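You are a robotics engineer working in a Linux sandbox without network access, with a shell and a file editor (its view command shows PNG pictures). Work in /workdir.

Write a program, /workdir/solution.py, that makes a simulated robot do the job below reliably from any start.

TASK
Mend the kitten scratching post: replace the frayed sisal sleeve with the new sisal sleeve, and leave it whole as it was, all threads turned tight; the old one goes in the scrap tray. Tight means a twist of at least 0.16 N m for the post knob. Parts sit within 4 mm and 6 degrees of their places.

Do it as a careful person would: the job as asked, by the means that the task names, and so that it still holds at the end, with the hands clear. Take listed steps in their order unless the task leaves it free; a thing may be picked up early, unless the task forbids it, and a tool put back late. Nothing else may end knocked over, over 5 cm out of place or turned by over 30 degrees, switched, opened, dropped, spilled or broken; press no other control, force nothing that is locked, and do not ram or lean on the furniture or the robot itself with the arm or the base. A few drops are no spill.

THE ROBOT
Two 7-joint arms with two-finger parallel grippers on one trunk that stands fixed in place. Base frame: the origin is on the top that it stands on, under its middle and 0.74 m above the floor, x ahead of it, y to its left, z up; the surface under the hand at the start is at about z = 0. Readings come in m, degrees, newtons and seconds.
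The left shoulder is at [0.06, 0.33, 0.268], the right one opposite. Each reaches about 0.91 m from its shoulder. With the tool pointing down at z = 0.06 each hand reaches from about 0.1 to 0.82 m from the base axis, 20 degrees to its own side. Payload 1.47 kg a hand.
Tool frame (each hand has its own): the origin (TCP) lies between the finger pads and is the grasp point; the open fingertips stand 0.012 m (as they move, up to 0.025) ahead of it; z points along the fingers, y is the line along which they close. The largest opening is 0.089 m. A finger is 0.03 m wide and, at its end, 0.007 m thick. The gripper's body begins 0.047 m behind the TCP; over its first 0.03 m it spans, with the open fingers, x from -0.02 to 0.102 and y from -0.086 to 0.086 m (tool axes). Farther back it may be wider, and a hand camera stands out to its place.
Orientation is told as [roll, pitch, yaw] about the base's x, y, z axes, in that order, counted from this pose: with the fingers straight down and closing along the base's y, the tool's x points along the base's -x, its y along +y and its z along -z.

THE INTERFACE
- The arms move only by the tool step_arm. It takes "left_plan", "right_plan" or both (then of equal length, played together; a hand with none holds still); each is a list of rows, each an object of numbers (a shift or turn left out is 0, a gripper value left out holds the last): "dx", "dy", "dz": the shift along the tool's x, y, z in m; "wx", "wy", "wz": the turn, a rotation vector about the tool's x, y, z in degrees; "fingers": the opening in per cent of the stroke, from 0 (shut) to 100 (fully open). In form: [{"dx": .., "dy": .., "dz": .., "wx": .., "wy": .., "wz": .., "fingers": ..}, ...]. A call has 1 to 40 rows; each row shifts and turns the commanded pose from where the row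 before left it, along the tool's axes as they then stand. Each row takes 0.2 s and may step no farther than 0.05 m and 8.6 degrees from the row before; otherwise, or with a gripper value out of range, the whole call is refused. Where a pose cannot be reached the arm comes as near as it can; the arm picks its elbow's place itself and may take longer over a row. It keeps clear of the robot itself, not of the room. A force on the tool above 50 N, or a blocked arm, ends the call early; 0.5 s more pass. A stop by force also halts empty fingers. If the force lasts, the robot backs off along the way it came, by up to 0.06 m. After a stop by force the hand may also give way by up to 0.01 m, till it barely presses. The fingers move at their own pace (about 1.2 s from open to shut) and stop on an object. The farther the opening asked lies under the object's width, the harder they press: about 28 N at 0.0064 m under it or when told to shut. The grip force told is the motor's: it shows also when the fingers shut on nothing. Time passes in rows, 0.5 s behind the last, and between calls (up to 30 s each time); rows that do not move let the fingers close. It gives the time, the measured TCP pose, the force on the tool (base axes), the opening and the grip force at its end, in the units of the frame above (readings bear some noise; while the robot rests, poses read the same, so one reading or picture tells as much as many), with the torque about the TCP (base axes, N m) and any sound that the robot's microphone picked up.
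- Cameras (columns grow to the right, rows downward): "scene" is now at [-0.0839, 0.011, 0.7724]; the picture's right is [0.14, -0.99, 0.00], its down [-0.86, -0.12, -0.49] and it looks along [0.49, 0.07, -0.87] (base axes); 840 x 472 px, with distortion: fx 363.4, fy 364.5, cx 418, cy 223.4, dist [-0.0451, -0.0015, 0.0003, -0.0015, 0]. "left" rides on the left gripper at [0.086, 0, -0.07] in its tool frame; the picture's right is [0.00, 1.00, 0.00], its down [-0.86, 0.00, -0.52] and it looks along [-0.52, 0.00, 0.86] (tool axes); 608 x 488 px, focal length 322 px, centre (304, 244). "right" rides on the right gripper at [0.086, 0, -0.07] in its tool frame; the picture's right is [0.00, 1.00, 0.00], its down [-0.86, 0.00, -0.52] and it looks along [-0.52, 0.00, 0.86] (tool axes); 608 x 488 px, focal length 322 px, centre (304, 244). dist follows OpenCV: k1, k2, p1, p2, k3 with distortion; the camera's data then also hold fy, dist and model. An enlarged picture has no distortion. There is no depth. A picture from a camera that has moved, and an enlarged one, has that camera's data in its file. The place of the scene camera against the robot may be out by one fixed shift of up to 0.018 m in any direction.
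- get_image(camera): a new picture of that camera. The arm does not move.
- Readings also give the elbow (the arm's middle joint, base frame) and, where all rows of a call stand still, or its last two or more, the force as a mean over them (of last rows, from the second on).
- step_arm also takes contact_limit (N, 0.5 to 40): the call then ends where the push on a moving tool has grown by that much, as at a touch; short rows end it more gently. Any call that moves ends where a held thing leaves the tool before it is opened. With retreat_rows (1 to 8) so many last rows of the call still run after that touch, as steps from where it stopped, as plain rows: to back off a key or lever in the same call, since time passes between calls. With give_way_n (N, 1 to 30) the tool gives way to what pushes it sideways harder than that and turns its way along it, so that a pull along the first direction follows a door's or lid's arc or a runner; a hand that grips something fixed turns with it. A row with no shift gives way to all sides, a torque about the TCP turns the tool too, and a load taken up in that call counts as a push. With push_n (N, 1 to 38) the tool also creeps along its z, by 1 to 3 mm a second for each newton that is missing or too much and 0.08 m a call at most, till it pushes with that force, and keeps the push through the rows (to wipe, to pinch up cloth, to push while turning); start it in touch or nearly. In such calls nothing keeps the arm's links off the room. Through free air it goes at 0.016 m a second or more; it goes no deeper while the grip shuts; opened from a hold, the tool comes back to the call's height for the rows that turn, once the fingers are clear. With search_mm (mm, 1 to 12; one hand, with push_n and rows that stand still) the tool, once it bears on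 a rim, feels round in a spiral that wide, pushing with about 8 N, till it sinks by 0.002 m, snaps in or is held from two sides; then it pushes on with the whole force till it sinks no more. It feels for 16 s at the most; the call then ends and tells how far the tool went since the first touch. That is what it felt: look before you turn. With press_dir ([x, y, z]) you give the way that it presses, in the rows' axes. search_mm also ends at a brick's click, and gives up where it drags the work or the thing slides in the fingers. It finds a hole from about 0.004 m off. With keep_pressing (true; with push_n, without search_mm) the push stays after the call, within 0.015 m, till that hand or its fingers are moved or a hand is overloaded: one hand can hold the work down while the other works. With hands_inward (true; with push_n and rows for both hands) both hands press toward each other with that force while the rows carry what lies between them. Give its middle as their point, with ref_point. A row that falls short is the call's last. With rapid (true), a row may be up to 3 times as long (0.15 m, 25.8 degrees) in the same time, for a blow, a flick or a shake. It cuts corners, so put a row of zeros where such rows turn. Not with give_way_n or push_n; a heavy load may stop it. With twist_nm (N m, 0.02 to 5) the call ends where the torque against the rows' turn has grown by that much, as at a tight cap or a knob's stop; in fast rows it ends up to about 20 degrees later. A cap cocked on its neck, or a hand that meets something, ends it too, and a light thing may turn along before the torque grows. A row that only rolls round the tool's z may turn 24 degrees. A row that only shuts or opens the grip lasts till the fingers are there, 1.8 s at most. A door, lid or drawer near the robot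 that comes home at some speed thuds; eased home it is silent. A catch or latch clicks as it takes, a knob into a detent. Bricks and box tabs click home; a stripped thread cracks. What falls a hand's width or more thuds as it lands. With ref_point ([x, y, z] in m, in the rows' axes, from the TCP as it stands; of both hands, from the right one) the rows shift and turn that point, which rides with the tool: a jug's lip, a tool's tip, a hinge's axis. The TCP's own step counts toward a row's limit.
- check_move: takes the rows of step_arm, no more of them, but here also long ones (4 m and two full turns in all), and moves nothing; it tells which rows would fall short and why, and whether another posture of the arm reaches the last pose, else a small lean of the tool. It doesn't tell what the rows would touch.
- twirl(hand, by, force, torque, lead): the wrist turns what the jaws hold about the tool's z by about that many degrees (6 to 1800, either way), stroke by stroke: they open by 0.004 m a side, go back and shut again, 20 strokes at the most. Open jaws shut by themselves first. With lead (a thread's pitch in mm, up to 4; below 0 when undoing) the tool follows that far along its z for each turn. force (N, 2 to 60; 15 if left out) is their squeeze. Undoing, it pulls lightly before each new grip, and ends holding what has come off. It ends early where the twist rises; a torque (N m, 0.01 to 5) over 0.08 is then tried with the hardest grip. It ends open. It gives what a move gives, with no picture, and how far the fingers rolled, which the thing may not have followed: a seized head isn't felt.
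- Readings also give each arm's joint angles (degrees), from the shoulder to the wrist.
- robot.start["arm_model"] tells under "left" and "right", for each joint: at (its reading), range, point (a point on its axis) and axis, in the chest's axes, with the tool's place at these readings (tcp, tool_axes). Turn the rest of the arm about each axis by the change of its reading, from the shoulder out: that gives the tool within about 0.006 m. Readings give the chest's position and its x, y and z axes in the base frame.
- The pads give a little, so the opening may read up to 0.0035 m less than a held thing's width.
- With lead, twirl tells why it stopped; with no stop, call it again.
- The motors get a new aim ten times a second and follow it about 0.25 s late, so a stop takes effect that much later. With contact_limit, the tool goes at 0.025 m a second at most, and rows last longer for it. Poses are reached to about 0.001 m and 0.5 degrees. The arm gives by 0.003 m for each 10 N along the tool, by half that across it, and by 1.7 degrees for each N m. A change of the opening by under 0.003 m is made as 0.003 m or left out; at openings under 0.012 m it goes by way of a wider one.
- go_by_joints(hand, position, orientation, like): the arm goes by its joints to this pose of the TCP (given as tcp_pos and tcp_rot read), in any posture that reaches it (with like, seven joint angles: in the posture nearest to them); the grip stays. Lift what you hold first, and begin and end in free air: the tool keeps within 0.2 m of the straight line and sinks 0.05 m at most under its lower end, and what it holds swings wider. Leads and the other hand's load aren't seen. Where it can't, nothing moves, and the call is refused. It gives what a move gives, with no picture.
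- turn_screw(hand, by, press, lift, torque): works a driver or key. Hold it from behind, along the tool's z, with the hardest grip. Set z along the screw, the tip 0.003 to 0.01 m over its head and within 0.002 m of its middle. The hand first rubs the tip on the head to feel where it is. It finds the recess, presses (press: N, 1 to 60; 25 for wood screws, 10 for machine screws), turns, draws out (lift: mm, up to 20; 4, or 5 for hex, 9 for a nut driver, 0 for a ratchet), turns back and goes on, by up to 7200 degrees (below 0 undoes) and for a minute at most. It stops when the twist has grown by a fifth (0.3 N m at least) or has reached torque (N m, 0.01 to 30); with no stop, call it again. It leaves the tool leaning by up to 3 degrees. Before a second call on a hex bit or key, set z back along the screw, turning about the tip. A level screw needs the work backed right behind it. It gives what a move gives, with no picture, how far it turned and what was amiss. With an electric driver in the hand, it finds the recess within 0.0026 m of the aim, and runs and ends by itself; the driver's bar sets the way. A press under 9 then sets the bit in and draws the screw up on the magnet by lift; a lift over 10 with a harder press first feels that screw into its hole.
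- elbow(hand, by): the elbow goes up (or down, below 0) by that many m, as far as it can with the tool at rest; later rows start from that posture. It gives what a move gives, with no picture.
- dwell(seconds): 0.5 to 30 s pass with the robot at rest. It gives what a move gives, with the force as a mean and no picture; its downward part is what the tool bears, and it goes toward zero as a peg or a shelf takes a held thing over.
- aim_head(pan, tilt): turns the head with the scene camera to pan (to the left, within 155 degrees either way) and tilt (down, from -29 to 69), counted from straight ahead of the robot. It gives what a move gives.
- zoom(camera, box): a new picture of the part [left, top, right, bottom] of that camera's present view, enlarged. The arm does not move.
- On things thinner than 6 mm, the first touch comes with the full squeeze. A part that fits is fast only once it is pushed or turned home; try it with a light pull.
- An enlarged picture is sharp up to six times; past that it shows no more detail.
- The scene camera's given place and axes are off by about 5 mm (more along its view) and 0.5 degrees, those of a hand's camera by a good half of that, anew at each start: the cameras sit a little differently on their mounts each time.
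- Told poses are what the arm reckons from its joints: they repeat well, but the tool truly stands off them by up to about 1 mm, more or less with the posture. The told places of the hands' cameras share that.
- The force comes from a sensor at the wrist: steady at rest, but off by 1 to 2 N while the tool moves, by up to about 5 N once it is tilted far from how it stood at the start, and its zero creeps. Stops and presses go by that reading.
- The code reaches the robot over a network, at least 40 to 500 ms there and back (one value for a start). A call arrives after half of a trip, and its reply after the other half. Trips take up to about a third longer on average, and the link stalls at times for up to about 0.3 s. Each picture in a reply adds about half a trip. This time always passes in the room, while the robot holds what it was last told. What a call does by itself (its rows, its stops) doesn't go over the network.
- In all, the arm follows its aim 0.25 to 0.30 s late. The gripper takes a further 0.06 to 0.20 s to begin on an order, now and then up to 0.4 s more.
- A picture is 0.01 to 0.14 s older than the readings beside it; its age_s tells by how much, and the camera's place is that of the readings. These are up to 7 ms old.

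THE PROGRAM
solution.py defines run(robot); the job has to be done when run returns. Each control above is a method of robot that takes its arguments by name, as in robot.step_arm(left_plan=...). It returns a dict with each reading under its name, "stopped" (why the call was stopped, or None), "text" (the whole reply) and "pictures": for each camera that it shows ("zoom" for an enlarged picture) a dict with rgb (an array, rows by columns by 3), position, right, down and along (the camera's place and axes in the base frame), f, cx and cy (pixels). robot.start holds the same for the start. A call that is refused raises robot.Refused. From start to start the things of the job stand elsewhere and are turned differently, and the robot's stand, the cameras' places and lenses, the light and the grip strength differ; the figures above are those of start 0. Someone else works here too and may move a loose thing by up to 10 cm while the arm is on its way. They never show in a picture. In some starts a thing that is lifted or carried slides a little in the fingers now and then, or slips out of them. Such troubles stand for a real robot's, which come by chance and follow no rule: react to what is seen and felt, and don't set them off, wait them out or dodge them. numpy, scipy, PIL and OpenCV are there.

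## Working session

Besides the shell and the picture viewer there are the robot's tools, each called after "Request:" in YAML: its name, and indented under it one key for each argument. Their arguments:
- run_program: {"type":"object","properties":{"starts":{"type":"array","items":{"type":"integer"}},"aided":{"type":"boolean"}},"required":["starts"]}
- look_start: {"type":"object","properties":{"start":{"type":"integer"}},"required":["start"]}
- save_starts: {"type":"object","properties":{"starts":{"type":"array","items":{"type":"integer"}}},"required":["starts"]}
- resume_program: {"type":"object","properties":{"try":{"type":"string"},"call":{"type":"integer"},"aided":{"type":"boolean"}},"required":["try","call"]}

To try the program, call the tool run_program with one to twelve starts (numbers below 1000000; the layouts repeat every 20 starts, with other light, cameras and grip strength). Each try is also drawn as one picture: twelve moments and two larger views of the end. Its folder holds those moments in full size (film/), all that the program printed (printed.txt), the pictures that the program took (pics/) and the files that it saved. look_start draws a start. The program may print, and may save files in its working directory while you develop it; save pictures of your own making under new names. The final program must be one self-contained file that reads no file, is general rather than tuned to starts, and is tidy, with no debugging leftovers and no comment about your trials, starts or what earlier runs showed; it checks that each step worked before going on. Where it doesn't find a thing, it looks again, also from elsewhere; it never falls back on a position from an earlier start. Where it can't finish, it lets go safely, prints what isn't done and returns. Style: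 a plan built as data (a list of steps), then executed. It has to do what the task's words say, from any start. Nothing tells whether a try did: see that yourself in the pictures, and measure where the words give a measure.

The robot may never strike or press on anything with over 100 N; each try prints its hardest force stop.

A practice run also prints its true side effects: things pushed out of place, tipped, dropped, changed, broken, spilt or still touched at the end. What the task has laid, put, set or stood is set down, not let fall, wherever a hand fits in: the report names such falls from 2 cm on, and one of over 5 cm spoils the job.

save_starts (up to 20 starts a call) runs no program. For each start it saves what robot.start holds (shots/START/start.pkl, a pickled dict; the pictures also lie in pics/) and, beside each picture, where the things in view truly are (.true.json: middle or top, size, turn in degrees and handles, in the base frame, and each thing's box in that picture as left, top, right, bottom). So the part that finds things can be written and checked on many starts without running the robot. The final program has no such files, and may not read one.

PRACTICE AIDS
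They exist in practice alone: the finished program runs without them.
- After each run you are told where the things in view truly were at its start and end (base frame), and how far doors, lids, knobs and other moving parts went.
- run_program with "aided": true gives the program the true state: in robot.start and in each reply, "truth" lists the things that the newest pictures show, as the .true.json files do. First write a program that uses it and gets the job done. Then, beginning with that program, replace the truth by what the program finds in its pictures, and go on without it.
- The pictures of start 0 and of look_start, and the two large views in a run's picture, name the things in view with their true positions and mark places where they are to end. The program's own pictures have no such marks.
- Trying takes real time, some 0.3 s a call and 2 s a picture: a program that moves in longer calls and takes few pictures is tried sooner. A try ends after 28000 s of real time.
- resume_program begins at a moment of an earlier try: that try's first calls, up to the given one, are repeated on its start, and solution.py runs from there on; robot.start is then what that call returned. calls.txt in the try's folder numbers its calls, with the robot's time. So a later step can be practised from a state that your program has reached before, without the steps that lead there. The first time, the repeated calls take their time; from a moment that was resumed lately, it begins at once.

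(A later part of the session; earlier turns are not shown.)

```bash
cd /workdir && cat src/3_vision.py
```

```text
# --------------------------------------------------------------------------------------------- vision

RANDOM = np.random.default_rng(0)
FINE, FINEST = 0.0013, 0.0006    # how closely outlines are held against edges
UNMOVED = Place(np.zeros(3), np.eye(3))


def nudge(numbers):
    """A place made of a shift and a rotation vector."""
    return Place(numbers[..., :3], Rotation.from_rotvec(numbers[..., 3:], degrees=True).as_matrix())


def sample(image, pixels):
    """The image's values at rows of pixel positions; zero outside it."""
    return cv2.remap(image, np.clip(pixels, -9, 2000).astype(np.float32), None, cv2.INTER_LINEAR)


class View:
    """A picture with its camera, its edges and colours, and what stands in its way."""

    def __init__(self, name, picture, mounts, robot_balls):
        self.name, self.mounts, self.robot_balls = name, mounts, robot_balls
        self.told = Place(np.array(picture["position"]), np.column_stack([picture[key] for key in ("right", "down", "along")]))
        self.focal = np.array([picture["f"], picture.get("fy") or picture["f"]])
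        self.middle = np.array([picture["cx"], picture["cy"]]) - 0.5
        rgb = np.asarray(picture["rgb"], np.float32)
        if picture.get("dist") is not None:
            lens = np.vstack([np.column_stack([np.diag(self.focal), self.middle]), [0, 0, 1]])
            maps = cv2.initUndistortRectifyMap(lens, np.array(picture["dist"], float), None, lens, rgb.shape[1::-1], cv2.CV_32F)
            rgb = cv2.remap(rgb, *maps, cv2.INTER_LINEAR, borderMode=cv2.BORDER_REPLICATE)
        red, green, blue = np.moveaxis(np.log(rgb + 10), 2, 0)
        self.tones = np.dstack([(red + green + blue) / 3, red - green, blue - green])
        self.edge_maps = {}
        self.hide(np.zeros((0, 4)))

    @property
    def camera(self):
        return self.told @ self.mounts.get(self.name, UNMOVED)

    def project(self, points):
        """Pixel positions and depths."""
        camera = self.camera
        local = (points - camera.centre) @ camera.axes
        return self.middle + self.focal * local[..., :2] / np.maximum(local[..., 2:], 1e-4), local[..., 2]

    def hide(self, balls):
        """Take all that lies behind the robot or these balls as unseen."""
        balls = np.vstack([self.robot_balls, balls])
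        self.depth = np.full(self.tones.shape[:2], 9.0, np.float32)
        rims, depths = self.project(ball_rims(balls[:, :3], balls[:, 3], self.camera.centre))
        for index in np.argsort(-depths.mean(1)):
            if depths[index].min() > 0.005:
                cv2.fillConvexPoly(self.depth, np.round(rims[index]).astype(np.int32), float(depths[index].mean()))

    def sees(self, pixels, depths):
        return sample(self.depth, np.round(pixels)) > np.maximum(depths, 0.01)

    def edge_map(self, level):
        """At 1 / 2 ** level of the size: on edges, a unit vector at twice the angle of their normal."""
        if level not in self.edge_maps:
            tones = self.tones * np.float32([1.0, 1.5, 1.0])
            for _ in range(level):
                tones = cv2.pyrDown(tones)
            tones = cv2.GaussianBlur(tones, (0, 0), 0.5 if level else 1.0)
            across, down = (cv2.Sobel(tones, -1, *order, scale=1 / 8) for order in ((1, 0), (0, 1)))
            power = (across ** 2 + down ** 2).sum(2)
            doubled = np.dstack([(across ** 2 - down ** 2).sum(2), 2 * (across * down).sum(2)])
            self.edge_maps[level] = doubled / (cv2.dilate(power, np.ones((3, 3)), iterations=2) + 0.025 ** 2)[..., None]
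        return self.edge_maps[level]

    def edges_at(self, pixels, depths, tolerance):
        """The edges at rows of pixel positions, in a picture whose pixels span about the tolerance."""
        level = int(np.clip(np.round(np.log2(self.focal[0] * tolerance / max(np.median(depths[0]), 0.05))), 0, 3))
        return sample(self.edge_map(level), pixels / 2 ** level)

    def edges_along(self, lines, tolerance):
        """For each segment of these lines, how well an edge follows it (-1 to 1) and whether it is in view."""
        pixels, depths = self.project(lines)
        middles, (dx, dy) = (pixels[:, 1:] + pixels[:, :-1]) / 2, np.moveaxis(unit(np.diff(pixels, axis=1)), 2, 0)
        edges = self.edges_at(middles, depths.T, tolerance)
        return edges[..., 0] * (dy ** 2 - dx ** 2) - edges[..., 1] * 2 * dx * dy, self.sees(middles, depths[:, 1:])

    def colour_at(self, points, colour):
        """For rows of points, how well the colour is shown there (0 to 1) and whether they are in view."""
        pixels, depths = self.project(points)
        tones, (low, high) = sample(self.tones, pixels), np.float32(colour).T
        return np.clip(0.5 + np.minimum(tones - low, high - tones).min(2) / 0.1, 0, 1), self.sees(pixels, depths)


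def ring(radius, z, angles):
    """Points on a circle round the z axis."""
    return np.stack(np.broadcast_arrays(*np.moveaxis(radius * heading(angles), -1, 0), z), -1)


def ball_rims(centres, radii, eye, count=32):
    """The circles along which balls are seen against their background."""
    sight, radii = centres - eye, np.asarray(radii)[..., None]
    share = np.minimum((radii / norm(sight)[..., None]) ** 2, 1)
    across = unit(np.cross(sight, [0.6, 0.8, 0.1]))
    plane = np.stack([across, np.cross(unit(sight), across)], -2) * (radii * np.sqrt(1 - share))[..., None]
    return (centres - share * sight)[..., None, :] + heading(np.linspace(0, 360, count + 1)) @ plane


def barrel_outline(part, places, eye):
    """The rim and the bore of a round body's near end, and the line round its flanks and far end."""
    sight = eye - places.centre
    along = (sight * places.axis).sum(1, keepdims=True)
    axis, out = places.axis * np.sign(along), sight - along * places.axis
    facing = Place(places.centre, np.stack([unit(out), np.cross(axis, unit(out)), axis], -1))
    flank = np.degrees(np.arccos(part.radius / np.maximum(norm(out), part.radius)))[:, None]
    end, angles = part.height / 2 - part.bevel, np.linspace(-180, 180, 21)
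    end_shows = np.clip(8 * (abs(along) - end) / norm(sight)[:, None], 0, 1)
    side = np.linspace(end, -end, 2 + int(part.height / 0.012))[:-1]
    far = ring(part.radius, np.r_[side, [-end] * 9, side[::-1]], flank * np.r_[0 * side - 1, np.linspace(-1, 1, 9), 0 * side + 1])
    return [(facing.points(ring(part.radius, end, angles)), np.maximum(end_shows, abs(angles[1:] - 9) < flank)),
            (facing.points(ring(part.bore, end, angles)), end_shows * (part.bore > 0)),
            (facing.points(far), flank / 90)]


def slab_points(slab, plan):
    """The points on the slab's upper face over these points of its ground plan."""
    if slab is LEAFLET:
        up = (plan[:, 1:] / slab.half[1] + 1) / 2
        return np.hstack([plan[:, :1], up * LEAFLET_RIDGE + (up - 1) * slab.half[1], (up - 1) * slab.top])
    return np.insert(plan, 2, 0, 1)


def slab_outline(slab, places, eye):
    """The line round a slab's upper face and, for the foot, the one round its base."""
    quarter, bend = np.divmod(np.arange(14), 3)
    bends = np.sign(heading(90 * quarter + 45)) * np.subtract(slab.half, slab.corner) + slab.corner * heading(90 * quarter + 45 * bend)
    plan = np.vstack([np.linspace(bends[i], bends[i + 1], 10 if bend[i] == 2 else 1, endpoint=False) for i in range(13)])
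    top = places.points(slab_points(slab, plan))
    normal, sight = unit(np.cross(top[:, 12] - top[:, 0], top[:, 24] - top[:, 0])), unit(eye - top[:, 1:])
    lines = [(top, np.clip(2 * (normal[:, None] * sight).sum(2), 0, 1))]
    if slab is FOOT:
        outward = unit(np.cross(np.diff(top, axis=1), [0, 0, 1]))
        lines.append((top - [0, 0, FOOT.top - BOARD.top], np.clip(4 * (outward * sight).sum(2), 0, 1)))
    return lines


def outline(thing, places, eye):
    """Lines along which the thing shows edges to the eye, for each of these places, with their weights."""
    if isinstance(thing, Slab):
        return slab_outline(thing, places, eye)
    if thing is BALL:
        return [(ball_rims(places.centre, BALL.radius, eye), 1.0)]
    balls = np.moveaxis(places.points(TOY_BALLS), 1, 0) if thing is TOY else []
    return barrel_outline(thing, places, eye) + [(ball_rims(ball, BALL.radius, eye), 1.0) for ball in balls]


def skin(thing):
    """Points of the thing, in its own axes, at which its colour shows from any side."""
    if isinstance(thing, Slab):
        return slab_points(thing, (np.arange(0.5, 24)[:, None] * [1 / 24, 0.382] % 1 - 0.5) * 1.9 * thing.half)
    if thing in (TOY, BALL):
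        centres = TOY_BALLS if thing is TOY else np.zeros((1, 3))
        return np.vstack(centres[:, None] + 0.75 * BALL.radius * np.vstack([np.eye(3), -np.eye(3)]))
    return ring(0.75 * thing.radius, np.linspace(-0.9, 0.9, 12) * (thing.height / 2 - thing.bevel), np.arange(12) * 150)


def cover(thing):
    """Balls, in the thing's own axes, behind which nothing can be seen."""
    if thing is LEAFLET:
        return np.insert(slab_points(thing, grid(np.linspace(-0.9, 0.9, 11), np.linspace(-0.85, 0.85, 8)) * thing.half), 3, 0.028, 1)
    return part_balls(thing) - [0, 0, 0, 0.002] if isinstance(thing, Part) else np.zeros((0, 4))


def matcher(thing, views):
    """A measure of how well the views show the thing at given places: about 0.5 where it is, about 0 elsewhere."""
    marks = skin(thing)

    def outline_score(places, tolerance):
        scores = witnesses = 0
        for view in views:
            followed = seen = 0
            for line, weight in outline(thing, places, view.camera.centre):
                fits, shows = view.edges_along(line, tolerance)
                followed, seen = followed + (weight * shows * fits).sum(1), seen + (weight * shows).sum(1)
            scores, witnesses = scores + followed / (np.maximum(seen, 32) + 4), witnesses + np.minimum(seen / 32, 1)
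        return scores / np.maximum(witnesses, (1 + len(views)) / 2)

    def measure(places, tolerance):
        fits, shows = np.concatenate([view.colour_at(places.points(marks), thing.colour) for view in views], 2)
        coloured, scores = (shows * fits).sum(1) / (shows.sum(1) + 0.3), np.zeros(len(fits))
        if (coloured > 0.3).any():
            scores[coloured > 0.3] = outline_score(places[coloured > 0.3], tolerance)
        return (scores + 0.2) * coloured - 0.2

    return measure


def tracker(part, first_place, first_view, view):
    """A measure of how well, at given places, the view repeats the pattern that the part first showed: 1 at best."""
    angles, shares = np.arange(1200) * 137.5, np.linspace(-0.5, 0.5, 1200)
    on_end, ends = np.arange(1200) % 2 * (part.height < part.width), np.sign(shares) * part.height / 2
    points = np.where(on_end[:, None], ring(part.radius * abs(2 * shares[:, None]) ** 0.5, ends, angles),
                      ring(part.radius - 0.001, shares * part.height, angles))
    normals = points * np.where(on_end[:, None], [0, 0, 1], [1, 1, 0])
    points = points[(normals * ((first_place.inverse() @ first_view.camera).centre - points)).sum(1) > 0]
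    pixels, depths = first_view.project(first_place[None].points(points))

    def measure(places, tolerance):
        pattern = first_view.edges_at(pixels, depths, tolerance) * first_view.sees(pixels, depths)[..., None]
        edges = view.edges_at(view.project(places.points(points))[0], depths, tolerance)
        return (edges * pattern).sum((1, 2)) / ((pattern ** 2).sum() + 1)

    return measure


def moved(place, numbers, axes=np.eye(3)):
    """The place shifted, and turned about its centre, by rows of six numbers that count along these axes."""
    change = nudge(numbers)
    return Place(place.centre + change.centre @ axes.T, axes @ change.axes @ axes.T @ place.axes)


def refine(measure, place, freedom, axes=np.eye(3), finest=FINE):
    """The best place near this one and its score, by drawing ever closer lots. Freedom is their first spread."""
    mean, factor = np.zeros(6), np.eye(6)
    for tolerance in [*np.geomspace(1.5 * np.median(freedom[:3]), finest, 6), *[finest] * np.count_nonzero(freedom)]:
        lots = mean + np.vstack([0 * mean, RANDOM.standard_normal((200, 6)) @ factor.T])
        scores = measure(moved(place, lots * freedom, axes), tolerance) - 0.002 * lots ** 2 @ np.sign(freedom)
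        best, weights = lots[np.argsort(-scores)[:25]], np.linspace(1, 0.1, 25) ** 2
        mean = np.average(best, 0, weights)
        factor = np.linalg.cholesky(np.cov(best.T, aweights=weights) + 0.1 * factor @ factor.T)
    place = moved(place, mean * freedom, axes)
    return place, measure(place[None], finest)[0]


def locate(measure, guesses, freedom, axes=np.eye(3), finest=FINE):
    """The best place that grows from the most promising of these guesses, and its score."""
    batches = np.array_split(np.arange(len(guesses.z)), 1 + len(guesses.z) // 2000)
    scores, found = np.concatenate([measure(guesses[batch], 1.5 * np.median(freedom[:3])) for batch in batches]), []
    for _ in range(min(3 + len(batches) // 5, 12)):
        guess = guesses[np.argmax(scores)]
        found.append(refine(measure, guess, freedom, axes, finest))
        scores[(norm(guesses.centre - guess.centre) < 4 * np.median(freedom[:3])) & (abs(guesses.axis @ guess.axis) > 0.9)] = -1
    return max(found, key=lambda pair: pair[1])


def around(place, reach, turns=(0,), step=0.005):
    """Guesses on the level of a place."""
    shifts = np.linspace(-reach, reach, 1 + 2 * round(reach / step))
    return moved(place, grid(shifts, shifts, [0], [0], [0], turns))


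class Eyes:
    """The cameras, and how each sits off its told place."""

    def __init__(self, link, arms):
        self.link, self.arms, self.mounts = link, arms, {}
        self.glances = cycle(np.add(link.now["head pan, tilt"], [(0, 0), (0, -10), (25, -5), (-25, -5)]).tolist())
        self.wide = None

    def view(self, call, camera, **arguments):
        picture, = self.link.call(call, camera=camera, **arguments)["pictures"].values()
        return View(camera, picture, self.mounts, np.vstack([arm.body() for arm in self.arms]))

    def hand(self, arm):
        return self.view("get_image", arm.side)

    def glance(self):
        """A picture from the scene camera, each time with the head turned another way."""
        pan, tilt = next(self.glances)
        if self.wide:
            self.link.call("aim_head", pan=pan, tilt=tilt)
        self.wide = self.view("get_image", "scene")
        return self.wide

    def closer(self, point, radius):
        """An enlarged picture from the scene camera."""
        pixel, depth = self.wide.project(point)
        size = np.array(self.wide.tones.shape[1::-1]) - 1
        half = min(self.wide.focal[0] * radius / max(depth, 0.1), size[1] / 2)
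        pixel = np.clip(pixel, half, size - half)
        return self.view("zoom", "scene", box=[int(number) for number in (*(pixel - half), *(pixel + half))])

    def calibrate(self, post, sightings):
        """Find the post's place and the cameras' mounts that best agree with the sightings.

        A sighting is a view, a point in the post's axes, and where that view alone makes this point out to be.
        """
        names = sorted({view.name for view, _, _ in sightings})
        usual = np.ravel([[0.012 if name == "scene" else 0.004] * 3 + [0.3] * 3 for name in names])

        def unpack(numbers):
            place = Place.at(post.xy + 0.01 * numbers[:2], post.z, post.yaw + numbers[2])
            return place, dict(zip(names, map(nudge, (numbers[3:] * usual).reshape(-1, 6))))

        def misfits(numbers):
            place, mounts = unpack(numbers)
            rows = [numbers[3:]]
            for view, point, seen in sightings:
                ought = ((view.told @ mounts[view.name]).inverse() @ place).points(point)[0]
                seen = view.camera.inverse().points(seen)[0]
                rows += [(ought / ought[2] - seen / seen[2])[:2] * view.focal / 0.7, [(norm(ought) / norm(seen) - 1) / 0.01]]
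            return np.concatenate(rows)

        solved = least_squares(misfits, np.zeros(3 + len(usual)), loss="soft_l1")
        print('  calibrated', len(sightings), np.round(np.percentile(abs(solved.fun), [50, 85, 100]), 1), np.round(solved.x[3:] * usual, 4).tolist())  # DEV
        if np.percentile(abs(solved.fun), 85) > 4:
            raise Trouble("the pictures of the post disagree")
        post, mounts = unpack(solved.x)
        self.mounts.update(mounts)
        return post
```

```bash
cd /workdir && cat src/4_bench.py
```

```text
# ---------------------------------------------------------------------------------------------- bench

ON_LEVEL = (0.003, 0.003, 0, 0, 0, 3)
ANY_WAY = (0.003, 0.003, 0.005, 6, 6, 4)
IN_JAWS = (0.0007, 0, 0.0007, 0, 1.5, 0)
LIKELY, SURE = 0.2, 0.3     # scores of a match
BETTER = 0.08               # by how much a match must beat the one at the expected place

# What to look for first, how far round (the toy arm, once that is found), in what steps and over what turn.
SURVEY = [(LEAFLET, 0.5, 0.02, 360), (TRAY, 0.5, 0.015, 180), (TOY, 0.4, 0.008, 180), (FOOT, 0.03, 0.006, 90),
          (BOARD, 0.06, 0.006, 180)]


def recheck(measure, place, guesses, freedom, axes=np.eye(3), finest=FINE):
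    """The place, or one that grows from the guesses and scores clearly better; with its score."""
    score = measure(place[None], finest)[0]
    other, other_score = locate(measure, guesses, freedom, axes, finest)
    print('  recheck %.2f %.2f' % (score, other_score), *np.round(1000 * (other.centre - place.centre) @ axes, 1), '|', *np.round(Rotation.from_matrix(other.axes @ place.axes.T).as_rotvec(degrees=True) @ axes, 1))  # DEV
    return (other, other_score) if other_score > max(score + BETTER, LIKELY) else (place, score)


def settle(measure, guesses):
    """A part's place and its score: resting as one of the guesses does, unless it clearly lies otherwise."""
    place, _ = locate(measure, guesses, ON_LEVEL)
    return recheck(measure, place, place[None], ANY_WAY)


class Bench:
    """What is known of where things are, and the looking that keeps it true."""

    def __init__(self, link, arms):
        self.arms, self.eyes = arms, Eyes(link, arms)
        self.places = {}
        self.last_seen = {}     # x and y of the parts whose place is not known
        self.toy_turn = 0.0     # of the toy arm against the foot, as found

    # ---- knowing

    @property
    def stack(self):
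        """The parts that are on the rod."""
        return [thing for thing, place in self.places.items()
                if isinstance(thing, Part) and norm(place.xy - self.places[FOOT].xy) < ROD_RADIUS]

    def seat(self, part):
        foot = self.places[FOOT]
        return Place.at(foot.xy, part.seat + part.height / 2, foot.yaw + self.toy_turn * (part is TOY))

    def note(self, part, place):
        self.places[part] = place

    def forget(self, part):
        place = self.places.pop(part)
        self.last_seen[part] = place.xy
        return place

    def in_tray(self, part):
        tray = self.places[TRAY]
        return part in self.places and outside(self.places[part].centre, [block(tray.xy, 0, TRAY.half, tray.yaw)])[0] < 0

    def blocks(self):
        """All obstacles: the robot's mast and arm bases, the rod, and the things."""
        blocks = [block((0, 0), 0.12, radius=0.06), block((-0.01, 0), 0.9, radius=0.03)]
        blocks += [block(arm.shoulder, 0.33, radius=0.085) for arm in self.arms]
        if FOOT in self.places:
            blocks.append(block(self.places[FOOT].xy, STUD_TOP, radius=ROD_RADIUS))
        return np.array(blocks + [each for thing, place in self.places.items() for each in blocks_of(thing, place)])

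    def free_spots(self, part):
        """Rows [x, y, yaw] at which the part has room on the bare table, not far from the post."""
        on_table = np.vstack([corners(slab, self.places[slab])[:, :2] for slab in (BOARD, LEAFLET)]
                             + [arm.shoulder for arm in self.arms])
        low, high, post = on_table.min(0) + [0.14, 0], on_table.max(0), self.places[FOOT].xy
        spots = grid(np.arange(low[0], high[0], 0.02), np.arange(low[1], high[1], 0.02), np.arange(0, 360, 45))
        balls, blocks = part_balls(part), self.blocks()
        centres = Place.at(spots[:, :2], 0.0, spots[:, 2]).points(balls[:, :3])[..., :2]
        gaps = outside(centres, blocks) - balls[:, 3, None]
        room, elbow_room = gaps.min((1, 2)), gaps[..., blocks[:, -1] > 0.12].min((1, 2))
        merit = 4 * np.minimum(room, 0.025) + 3 * np.minimum(elbow_room, 0.12) - norm(spots[:, :2] - post)
        left = (room > 0.01) & (elbow_room > 0.05) & ((centres >= low) & (centres <= high)).all((1, 2))
        left &= norm(spots[:, :2] - self.last_seen.get(part, post)) > 0.07
        chosen = []
        while len(chosen) < 12 and left.any():
            apart = norm(spots[:, :2] - spots[left][np.argmax(merit[left]), :2])
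            chosen.append(spots[left & (apart == 0)])
            left &= apart > 0.07
        if not chosen:
            raise Trouble(f"there is no room for the {part.name}")
        return np.vstack(chosen)

    def floor(self, points):
        """The height of what a loose part would lie on at these points."""
        low, cell = points.reshape(-1, 2).min(0), 0.003
        index = np.round((points - low) / cell).astype(int)
        cells = low + cell * np.stack(np.indices(index.reshape(-1, 2).max(0) + 1), -1)
        tray = self.places[TRAY]
        blocks = np.vstack([self.blocks(), block(tray.xy, TRAY_FLOOR, TRAY.half, tray.yaw)])
        return ((outside(cells, blocks) < 0) * blocks[:, -1]).max(-1)[index[..., 0], index[..., 1]]

    def resting_places(self, part, reach):
        """Guesses at how the part has come to rest: flat or on its side, and leaning where the ground steps."""
        shifts = np.arange(-reach, reach, 0.008)
        rolls = (0, 90, -90, 180) if part is TOY else (0, 90)
        spots = grid(shifts, shifts, np.arange(0, 180, 9 if part.height > 0.1 or part is TOY else 20), rolls)
        spots = spots[norm(spots[:, :2]) < reach]
        xy, yaw, roll = spots[:, :2] + self.last_seen.get(part, self.places[FOOT].xy), spots[:, 2], spots[:, 3]
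        length, thickness = np.where(roll % 180, [[part.height], [part.width]], [[part.width], [part.height]])
        steps = length[:, None] * [0.03, 0.15, 0.3, 0.45]
        ahead, behind = self.floor(xy[:, None] + np.multiply.outer([1, -1], steps[..., None] * heading(yaw + 90)[:, None]))
        slopes = (ahead[:, :, None] - behind[:, None]) / (steps[:, :, None] + steps[:, None])
        heights = (behind[:, None] + slopes * steps[:, None]).reshape(len(spots), -1)
        slope = slopes.reshape(len(spots), -1)[np.arange(len(spots)), heights.argmax(1)]
        places = Place.at(xy, heights.max(1) + np.hypot(1, slope) * thickness / 2, yaw, roll + np.degrees(np.arctan(slope)))
        return places[(heights.max(1) < 0.06) & (abs(slope) < 1.5) & ((places.tilt > 1) | (yaw == 0) | (part is TOY))]

    def lookouts(self, part):
        """Places from over which to look for the part."""
        post = self.places[FOOT].xy
        start = self.last_seen.get(part, post)
        return [start + 0.06 * heading(angle) for angle in (90, 270)] + [post + 0.22 * heading(angle) for angle in (90, 270, 0, 180)]

    # ---- looking

    def matcher(self, thing, views, within=None):
        """The thing's matcher in these views, without what the other known things hide."""
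        balls = [place.balls(cover(other)) for other, place in self.places.items() if other not in (thing, within)]
        if FOOT in self.places and thing is not KNOB:
            balls.append(self.places[FOOT].balls(grid([0], [0], np.arange(0, ROD_TOP - FOOT.top, 0.01), [ROD_RADIUS])))
        for view in views:
            view.hide(np.vstack([np.zeros((0, 4)), *balls]))
        return matcher(thing, views)

    def survey(self, views):
        """Find the things of the job, save the new sleeve, in these views."""
        self.places.clear()
        for thing, reach, step, period in SURVEY:
            xy = self.places[TOY].xy if TOY in self.places else (reach, 0.0)
            middle = Place.at(xy, TOY.seat + TOY.height / 2 if thing is TOY else thing.top)
            guesses = around(middle, reach, np.arange(0, period, 6), step)
            place, score = locate(self.matcher(thing, views), guesses, (step / 2, step / 2, 0, 0, 0, 3))
            print('  survey', thing.name, np.round(place.xy, 3), round(place.yaw, 1), round(score, 2))  # DEV
            if score < LIKELY / 2:
                raise Trouble(f"the {thing.name} is not in sight")
            self.note(thing, place)
        self.toy_turn = wrap(self.places[TOY].yaw - self.places[FOOT].yaw)
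        for part in (OLD, OAK, BRUSH, TOY, KNOB):
            self.note(part, self.seat(part))

    def calibrate(self, views):
        """Learn the post's exact place, and how the cameras sit, from the toy arm's balls and the foot."""
        toy, foot, sightings = self.places[TOY], self.places[FOOT], []
        for view in views:
            marks = [(BALL, point) for point in TOY_BALLS]
            for thing, point in marks + [(FOOT, np.array([0, 0, foot.z - toy.z]))] * (view.name == "scene"):
                measure = self.matcher(thing, [view], within=TOY)
                rough = Place(toy.points(point)[0], foot.axes)
                sight, aside = np.linalg.svd((rough.centre - view.camera.centre)[None])[2].T, np.arange(-0.039, 0.04, 0.003)
                guesses = moved(rough, grid(aside[::4], aside, aside, [0], [0], [0]), sight)
                exact, score = locate(measure, guesses, (0.006, 0.002, 0.002, 0, 0, 0), sight, FINEST)
                if score > SURE:
                    sightings.append((view, point, exact.centre))
        cameras = [view.name for view, _, _ in sightings]
        if cameras.count("scene") < 2 or len(cameras) - cameras.count("scene") < 4:
            raise Trouble("the toy arm's balls do not show clearly")
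        toy = self.eyes.calibrate(toy, sightings)
        self.move_post(Place.at(toy.xy, foot.z, toy.yaw - self.toy_turn))
        for slab in (LEAFLET, TRAY, BOARD):
            self.note(slab, locate(self.matcher(slab, views), around(self.places[slab], 0.06, (-3, 0, 3)), ON_LEVEL)[0])
        foot, _ = refine(self.matcher(FOOT, views), self.places[FOOT], ON_LEVEL)
        self.toy_turn = wrap(toy.yaw - foot.yaw)
        self.move_post(Place.at(toy.xy, foot.z, foot.yaw))
        self.note(TOY, toy)

    def move_post(self, foot):
        change = foot @ self.places[FOOT].inverse()
        for thing in (*self.stack, FOOT):
            self.note(thing, change @ self.places[thing])

    def look_over(self, arm=None):
        """See whether the post, the tray or the leaflet has been moved; an arm's camera then looks at the tray."""
        scene = self.eyes.closer(self.places[FOOT].centre, 0.28)
        for slab in (LEAFLET, TRAY, FOOT):
            measure = self.matcher(slab, [self.eyes.hand(arm) if arm and slab is TRAY else scene])
            known = self.places[slab]
            place, score = recheck(measure, known, around(known, 0.13, np.arange(-30, 31, 6), 0.008), ON_LEVEL)
            if score > SURE and slab is FOOT:
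                self.move_post(place)
            elif score > SURE:
                self.note(slab, place)

    def confirm(self, part, arm):
        """With the hand over the part, see where exactly that is; tells whether it is still about there."""
        if part in self.stack:
            self.look_over()
            if part is not TOY:
                return True
        known = self.places[part]
        turns = [0] if known.tilt < 1 and part is not TOY else np.arange(-24, 25, 8)
        place, score = settle(self.matcher(part, [self.eyes.hand(arm)]), around(known, 0.04, turns))
        print('  confirm', part.name, round(score, 2), np.round(place.centre, 4), round(place.tilt), round(place.yaw, 1))  # DEV
        self.note(part, place)
        if score < LIKELY or norm(place.centre - known.centre) > 0.015:
            self.forget(part)
        return part in self.places

    def in_hand(self, part, grasp, first_sight, arm):
        """The held part's place in the tool frame. First_sight is its place and the view when the jaws had shut."""
        tool, shifts = arm.tool, np.arange(-0.012, 0.013, 0.0015)
        guesses = moved(tool @ grasp, grid(shifts, [0], shifts, [0], np.arange(-12, 13, 2), [0]), tool.axes)
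        measure = tracker(part, *first_sight, self.eyes.hand(arm))
        return tool.inverse() @ recheck(measure, tool @ grasp, guesses, IN_JAWS, tool.axes, FINEST)[0]

    def search(self, part, hand_views, least):
        """Look for the part on the rod and all round where it was last; tells whether it scores at least this much."""
        measure = self.matcher(part, [*hand_views[-3:], self.eyes.closer(self.places[FOOT].centre, 0.35)])
        top = max([FOOT.top] + [other.seat + other.height for other in self.stack])
        heights = np.arange(KNOB.seat if part is KNOB else min(top, ROD_TOP), STUD_TOP, 0.004) + part.height / 2
        on_rod = grid(heights, np.arange(0, 180, 6) if part is TOY else [0])
        place, score = max(settle(measure, self.resting_places(part, 0.45)),
                           settle(measure, Place.at(self.places[FOOT].xy, *on_rod.T)), key=lambda pair: pair[1])
        print('  search', part.name, round(score, 2), np.round(place.centre, 4), round(place.tilt), round(place.yaw, 1))  # DEV
        if score >= least:
            self.note(part, place)
        return part in self.places
```

```bash
cd /workdir && cat src/5_job.py
```

```text
# ------------------------------------------------------------------------------------------------ job

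LEAST_LEAN = -60.0
WIDE, NARROW = 0.028, 0.014     # how much wider than a part the fingers open
PROBES = [np.zeros(2)] + [size * heading(angle) for size, count in ((1.0, 6), (1.85, 12))
                          for angle in sorted(np.arange(count) * 360 / count, key=lambda angle: abs(wrap(angle, 180)))]


def most_lean(part):
    """Beyond this lean the hand's camera would meet the table beside the part."""
    return max(30.0, part.lean + 15)


def rod_rise(part):
    """How far over its seat a part is clear of the stud."""
    return STUD_TOP + 0.03 - part.seat


def levelled(part, place, floor):
    """The place that the part settles into on a level floor."""
    axis = unit(place.axis * ([0, 0, 1] if abs(place.axis[2]) > 0.7 else [1, 1, 0]))
    turn = Rotation.from_rotvec(np.cross(place.axis, axis)).as_matrix()
    return Place(np.r_[place.xy, floor + half_height(part, axis)], turn @ place.axes)


def grasps(part, place, extra_leans=(0,)):
    """Tool poses at which to take the part, each followed by the lean that would then hold it upright."""
    options = []
    either_end = part not in (KNOB, TOY)
    for axis in [axis for axis in (place.axis, -place.axis) if axis[2] > -0.3] if either_end else [place.axis]:
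        if part is TOY:
            yaws = place.yaw + np.array([0, 180])
        elif norm(axis[:2]) < 0.1:
            yaws = place.yaw + np.arange(0, 360, 45 if part is KNOB else 36)
        else:
            yaws = bearing(axis) + np.array([0, 180])
        for yaw, extra in grid(yaws, extra_leans):
            slope = wrap(np.degrees(np.arctan2(axis[:2] @ heading(yaw), axis[2])) - 30) + 30
            lean = np.clip(part.lean - slope, LEAST_LEAN, most_lean(part)) + extra
            tcp = place.centre + part.grip * (axis if part.lean else -tool_axes(yaw, lean)[:, 2])
            options.append([*tcp, yaw, lean, lean + slope])
    return np.array(options)


class Job:
    """The skills that the steps of the plan use. One arm works at a time while the other one rests."""

    def __init__(self, robot):
        link = Link(robot)
        self.arm, self.other = Arm(link, "right"), Arm(link, "left")
        self.bench = Bench(link, [self.arm, self.other])
        self.held = None        # the part in the fingers
        self.grasp = None       # its place in the tool frame
        self.first_sight = None  # its place, and the hand's view of it, when the jaws had shut

    # ---- moving about

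    def front(self, opening=None):
        """Balls in the tool frame that cover the fingers and what they hold."""
        if self.held:
            return np.vstack([finger_balls(self.held.width + NARROW), self.grasp.balls(part_balls(self.held))])
        return finger_balls(opening or self.arm.reading("width"))

    def travel(self, goals, rise=0.0, opening=None):
        """Go to a pose by rise over the goal that is best to reach; gives that goal."""
        routes = self.arm.routes(goals, rise)
        costs = self.arm.rehearse(routes, self.front(opening), self.bench.blocks(), self.other)
        for _ in range(20):
            best = np.argmin(costs)
            if not np.isfinite(costs[best]):
                break
            if self.arm.can_take(routes[best]):
                self.arm.move(*routes[best, 1:-1], speed=0.15 if self.held else 0.22, opening=opening)
                return routes[best, -1]
            costs[(routes[:, -1] == routes[best, -1]).all(1)] += 1
            costs[best] = np.inf
        raise NoWay(f"the {self.arm.side} arm has no clear way")

    def rest(self):
        """Take the working arm aside, out of the other's way and of the scene camera's view."""
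        places = [self.arm.shoulder + 0.38 * heading(angle * np.sign(self.arm.shoulder[1])) for angle in (50, 60)]
        if norm(self.arm.aim.xy - places).min() > 0.01:
            self.travel([pose(xy, 0.48, self.arm.easy_yaw(xy)) for xy in places])

    def change_arms(self):
        self.rest()
        self.arm, self.other = self.other, self.arm

    def reach(self, goals, rise=0.0, opening=STROKE, onward=None):
        """Like travel, with the arm that better suits the goals and the onward poses that are to follow."""
        def cost(arm, poses, descent):
            return arm.rehearse(arm.routes(poses, descent), self.front(opening), self.bench.blocks()).min()

        efforts = {arm: cost(arm, goals, rise) + (min(cost(arm, onward, 0.2), 50) if onward else 0) + extra
                   for arm, extra in ((self.arm, 0.0), (self.other, 0.5))}
        for arm in sorted(efforts, key=efforts.get):
            if np.isfinite(efforts[arm]):
                if arm is not self.arm:
                    self.change_arms()
                try:
                    return self.travel(goals, rise, opening)
                except NoWay:
                    continue
        raise NoWay("neither arm has a clear way")

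    def lower(self, goal, beyond=0.0, speed=0.025):
        """Go down to the goal, and by beyond past it, or until a touch; gives how far over the goal that ends."""
        self.arm.move(raised(goal, -beyond), speed=speed, touch=TOUCH_N)
        return self.arm.aim.z - goal[2]

    def slide(self, z, speed):
        """Let the held part down along the rod, giving way sideways, to z or till it rests; gives the way left."""
        for _ in range(6):
            before = self.arm.aim.z
            touched = self.arm.move(at_height(self.arm.pose, z), speed=speed, touch=SEAT_N, give_way=GIVE_WAY_N)
            if not touched or before - self.arm.aim.z < 0.0015:
                break
        return self.arm.aim.z - z

    def rise(self):
        """Go straight up until the fingers and their load are over whatever stands beneath them."""
        front, blocks = self.front(), self.bench.blocks()
        lowest = (self.arm.aim.points(front[:, :3])[:, 2] - front[:, 3]).min()
        top = blocks[outside(self.arm.aim.centre, blocks) < 0.02, -1].max(initial=TRAY.top)
        self.arm.move(raised(self.arm.pose, max(top + 0.012 - lowest, 0)), speed=0.06)

    def hover(self, goal):
        """Shift, at the present height, to right over the goal."""
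        self.arm.move(at_height(goal, self.arm.aim.z), speed=0.06)

    # ---- taking parts up

    def find(self, part):
        """A part whose place is not known is looked for from more and more sides."""
        if part is self.held or part in self.bench.places:
            return
        views = []
        for xy in self.bench.lookouts(part):
            try:
                self.reach([pose(xy, 0.36, yaw, -20) for yaw in range(0, 360, 30)])
            except NoWay:
                continue
            views.append(self.bench.eyes.hand(self.arm))
            if len(views) > 1 and self.bench.search(part, views[-2:], SURE):
                return
        if not self.bench.search(part, views, LIKELY):
            raise Trouble(f"the {part.name} is nowhere to be seen")

    def approach(self, part, onward=None):
        """Put the open fingers round the part; gives the lean at which they would hold it upright."""
        for _ in range(5):
            self.find(part)
            place = self.bench.places[part]
            if part is TOY and place.tilt > 50:
                self.tip_upright(place)
                continue
            on_post = part in self.bench.stack
            rise = rod_rise(part) if on_post else 0.075
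            try:
                goal = self.reach(grasps(part, place)[:, :5], rise, part.width + WIDE, onward)
            except NoWay:
                leans = (0,) if on_post else (0, 25, -25)
                goal = self.reach(grasps(part, place, leans)[:, :5], rise, part.width + NARROW, onward)
            if not self.bench.confirm(part, self.arm):
                continue
            options = grasps(part, self.bench.places[part], (0, 25, -25))
            changes = norm(wrap(options[:, :5] - goal) / [0.015, 0.015, 0.015, 15, 15])
            if changes.min() < 1:
                *goal, upright = options[np.argmin(changes)]
                self.hover(goal)
                if self.lower(goal) > 0.004:
                    raise Trouble(f"the fingers met something on their way to the {part.name}")
                return upright
        raise Trouble(f"the {part.name} is not where it was seen")

    def tip_upright(self, place):
        """Push the toy arm that lies on its side over, so that it stands on its underside."""
        away = -unit(place.axis[:2])
        start = place.xy - 0.03 * away
        goal = self.reach([pose(start, place.z + 0.034, place.yaw + turn) for turn in (0, 180)], 0.05, 0.013)
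        if self.lower(goal) < 0.004:
            self.arm.move(pose(place.xy + 0.02 * away, *goal[2:]), speed=0.02, touch=TOUCH_N)
        self.rise()
        self.bench.forget(TOY)

    def check_grip(self, part):
        if abs(self.arm.reading("width") - part.width - 0.001) > 0.0045 or self.arm.reading("grasp_force") < 8:
            raise Slipped(f"the fingers do not hold the {part.name}")

    def lift(self, part, upright):
        """Lift the part that the fingers have shut on."""
        self.check_grip(part)
        place = self.bench.forget(part)
        turn = place.yaw - self.arm.pose[3] if part is TOY else 0.0
        axes = tool_axes(0.0, upright).T @ Place.at((0, 0), 0, turn).axes
        self.held, self.grasp = part, Place(part.grip * (-axes[:, 2] if part.lean else np.array([0, 0, 1])), axes)
        self.first_sight = self.arm.tool @ self.grasp, self.bench.eyes.hand(self.arm)
        self.rise()
        self.check_hold()

    def check_hold(self):
        """Feel and see how the part now sits in the fingers."""
        self.check_grip(self.held)
        self.grasp = self.bench.in_hand(self.held, self.grasp, self.first_sight, self.arm)

    def pick(self, part, onward=None):
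        if not self.held:
            upright = self.approach(part, onward)
            self.arm.fingers(part.width - 0.009)
            self.lift(part, upright)

    def take(self, part, onward):
        """End with the part held the way it is mounted. One that lay wrong is set down better and taken anew."""
        for _ in range(4):
            self.pick(part, onward)
            if self.holds_well():
                return
            self.park()
        raise Trouble(f"the {part.name} does not come to sit well in the fingers")

    def upright_lean(self):
        """The lean at which the held part stands upright."""
        return np.degrees(np.arctan2(-self.grasp.axis[0], -self.grasp.axis[2]))

    def holds_well(self):
        return abs(self.upright_lean() - self.held.lean) < 10 and abs(norm(self.grasp.centre) - self.held.grip) < 0.012

    # ---- putting parts down

    def carrying(self, xy, floor, yaw, lean):
        """The tool pose at which the held part rests at this place."""
        turned = Place(np.zeros(3), tool_axes(yaw, lean)) @ self.grasp
        return pose(xy - turned.xy, floor + half_height(self.held, turned.axis) - turned.z, yaw, lean)

    def release(self, place):
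        """Let go of the part, which rests at this place, and draw the hand off."""
        part, self.held = self.held, None
        self.bench.note(part, place)
        self.arm.fingers(part.width + NARROW)
        self.rise()
        if not self.bench.confirm(part, self.arm):
            raise Trouble(f"the {part.name} did not stay where it was put")

    def set_down(self, goal, floor):
        if self.lower(raised(goal, 0.01)) > 0.004 or self.lower(goal, 0.012, speed=0.01) < -0.011:
            self.check_grip(self.held)
            raise Trouble(f"the {self.held.name} did not come to rest at the right height")
        self.release(levelled(self.held, self.arm.aim @ self.grasp, floor))

    def park(self):
        """Set the held part down on a free spot: upright or, where the hand can't lean so far, a quarter turn off."""
        leans = wrap(self.upright_lean() + np.array([0, -90, 90, 180]))
        lean = next(lean for lean in leans if LEAST_LEAN - 6 < lean < most_lean(self.held) + 6)
        spots = self.bench.free_spots(self.held)
        self.set_down(self.travel([self.carrying(spot[:2], 0.0, spot[2], lean) for spot in spots], 0.06), 0.0)

    def thread_on(self, part):
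        """Take the part over the post and let it down till it is seated, feeling round for the rod if need be."""
        foot = self.bench.places[FOOT]
        yaws = self.bench.seat(part).yaw + np.arange(0, 360, 180 if part is TOY else 36)
        self.take(part, [pose(foot.xy, part.seat + part.height / 2 + part.grip, yaw, part.lean) for yaw in yaws])

        def seated(yaw):
            turn = (Place(np.zeros(3), tool_axes(0.0, self.upright_lean())) @ self.grasp).yaw
            z = part.seat + (THREAD_LENGTH if part is KNOB else 0.0)
            return self.carrying(self.bench.places[FOOT].xy, z, yaw - turn, self.upright_lean())

        if part is KNOB:
            yaws = self.arm.easy_yaw(foot.xy) + np.array([-20, 0, 20])
        goal = self.travel([seated(yaw) for yaw in yaws], rod_rise(part))
        self.bench.look_over()
        self.check_hold()
        goal = min((seated(yaw) for yaw in yaws), key=lambda option: abs(wrap(option[3] - goal[3])))
        if norm(goal[:2] - self.arm.aim.xy) > 0.02 or not self.holds_well():
            raise Trouble(f"the {part.name} is out of line with the post")
        self.hover(goal)
        self.feel_for_rod(raised(goal, THREAD_LENGTH if part is KNOB else ROD_TOP - part.seat))
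        if part is not KNOB:
            self.slide(min(goal[2] + 0.006, self.arm.aim.z), 0.025)
            if self.slide(goal[2] - 0.015, 0.008) - 0.015 > (0.02 if part.lean else 0.005):
                raise Trouble(f"the {part.name} sticks on the rod")
        print('  seated', round(1000 * (self.arm.aim.z - goal[2]), 1))  # DEV
        self.check_grip(part)

    def feel_for_rod(self, on_tip):
        """From over the pose where the held part meets the tip of the rod or stud, try round until it goes on."""
        self.lower(raised(on_tip, 0.003))
        for probe in PROBES:
            shift = (0.0018 if self.held is KNOB else 0.0035) * norm(probe) * heading(on_tip[3] + bearing(probe))
            shifted = pose(on_tip[:2] + shift, *on_tip[2:])
            self.hover(shifted)
            if self.held is KNOB:
                left = self.lower(raised(shifted, -0.009), speed=0.008)
            else:
                left = self.slide(on_tip[2] - (0.02 if self.held.lean else 0.011), 0.01)
            if left < 0.005:
                return
            self.check_grip(self.held)
            self.arm.move(raised(self.arm.pose, 0.004), speed=0.02)
        raise Trouble(f"the {self.held.name} does not find the rod")

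    def twirl(self, by, torque):
        """Turn the knob until the robot stops for a reason; gives that reason."""
        for _ in range(7):
            stopped = self.arm.act("twirl", hand=self.arm.side, by=by, force=20, torque=torque,
                                   lead=float(np.sign(by)) * THREAD_PITCH_MM)
            if stopped:
                return stopped
        raise Trouble("the post knob turns without end")

    # ---- steps; each can be begun again after a trouble

    def survey(self):
        self.withdraw()
        self.bench.survey([self.bench.eyes.glance()])

    def calibrate(self):
        """Look at the toy arm's balls from two sides and heights with each hand, to learn how the cameras sit."""
        self.withdraw()
        self.bench.look_over()
        post = self.bench.places[FOOT].xy
        views = [self.bench.eyes.closer(np.r_[post, 0.1], 0.25)]
        for _ in range(2):
            self.change_arms()
            for z, turn in ((0.44, -90), (0.33, -90), (0.33, 90), (0.44, 90)):
                try:
                    self.travel([pose(post, z, self.arm.easy_yaw(post) + turn)], opening=STROKE)
                except NoWay:
                    continue
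                views.append(self.bench.eyes.hand(self.arm))
        self.bench.calibrate(views)
        self.bench.search(NEW, views[1::3], SURE)

    def unscrew(self, part):
        self.find(part)
        if part in self.bench.stack:
            upright = self.approach(part)
            stopped = self.twirl(-1800, 0.6)
            if "come off" not in stopped:
                raise Trouble(f"undoing the {part.name}: {stopped}")
            self.lift(part, upright)
        self.lay_aside(part)

    def lay_aside(self, part):
        self.find(part)
        if self.held or part in self.bench.stack or self.bench.in_tray(part):
            self.pick(part, [pose(spot, 0.03, spot[2]) for spot in self.bench.free_spots(part)[::3]])
            self.park()

    def scrap(self, part):
        self.find(part)
        if self.bench.in_tray(part) and self.bench.places[part].z < TRAY_FLOOR + part.width / 2 + 0.006:
            return
        tray = self.bench.places[TRAY]
        turns = grid([0, 180], [0, -9, 9, -18, 18]).sum(1)
        self.take(part, [pose(tray.xy + part.grip * heading(yaw), 0.05, yaw, part.lean - 90) for yaw in tray.yaw + turns])
        for _ in range(3):
            goal = self.travel([self.carrying(tray.xy, TRAY_FLOOR, yaw, self.upright_lean() - 90)
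                                for yaw in tray.yaw + turns], 0.075)
            expected = Place(goal[:3], tool_axes(*goal[3:])) @ self.grasp
            self.bench.look_over(self.arm)
            self.check_hold()
            tray, actual = self.bench.places[TRAY], Place(goal[:3], tool_axes(*goal[3:])) @ self.grasp
            if norm(actual.xy - tray.xy) < 0.005 and norm(actual.axis - expected.axis) < 0.05:
                return self.set_down(goal, TRAY_FLOOR)
        raise Trouble(f"the {part.name} is out of line with the tray")

    def mount(self, part):
        self.thread_on(part)
        self.release(self.bench.seat(part))
        if part is TOY and abs(wrap(self.bench.places[part].yaw - self.bench.seat(part).yaw, 180)) > 3:
            raise Trouble(f"the {part.name} sits askew")

    def screw_on(self, part):
        self.find(part)
        if part in self.bench.stack:
            self.unscrew(part)
        self.thread_on(part)
        self.held = None
        self.bench.note(part, self.bench.seat(part))
        stopped = self.twirl(1800, TIGHT_NM)
        if "rose to the torque" not in stopped:
            raise Trouble(f"tightening the {part.name}: {stopped}")
        self.held = part
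        self.release(self.bench.seat(part))

    def withdraw(self):
        self.change_arms()
        self.change_arms()

    def make_safe(self):
        """After a trouble: set down what is still held, and lift the open hand clear."""
        try:
            if self.held:
                self.check_grip(self.held)
                self.rise()
                self.check_hold()
                self.park()
        except Slipped:
            self.bench.last_seen[self.held], self.held = self.arm.aim.xy, None
        self.arm.fingers(self.arm.reading("width") + (0.03 if self.arm.reading("width") < 0.06 else 0.0))
        self.rise()


# ----------------------------------------------------------------------------------------------- plan

PLAN = [
    ("find the post, the tray and the leaflet", Job.survey),
    ("measure the post and the cameras", Job.calibrate),
    ("find the new sleeve", Job.find, NEW),
    ("unscrew the post knob and lay it aside", Job.unscrew, KNOB),
    ("lay the toy arm aside", Job.lay_aside, TOY),
    ("lay the brush ring aside", Job.lay_aside, BRUSH),
    ("lay the oak ring aside", Job.lay_aside, OAK),
    ("lay the frayed sleeve in the scrap tray", Job.scrap, OLD),
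    ("put the new sleeve on", Job.mount, NEW),
    ("put the oak ring back", Job.mount, OAK),
    ("put the brush ring back", Job.mount, BRUSH),
    ("put the toy arm back", Job.mount, TOY),
    ("screw the post knob on tight", Job.screw_on, KNOB),
    ("take the hands clear", Job.withdraw),
]
ATTEMPTS = 5


def attempt(job, title, skill, *arguments):
    """Run a skill; tells whether it worked."""
    try:
        skill(job, *arguments)
    except Trouble as trouble:
        print(f"{title}: {trouble}")
        return False
    return True


def run(robot):
    job = Job(robot)
    for index, step in enumerate(PLAN):
        for _ in range(ATTEMPTS):
            if attempt(job, *step):
                break
            attempt(job, "let go safely", Job.make_safe)
        else:
            attempt(job, *PLAN[-1])
            print("Not done: " + "; ".join(title for title, *_ in PLAN[index:]))
            return
    print("The scratching post is mended.")
```

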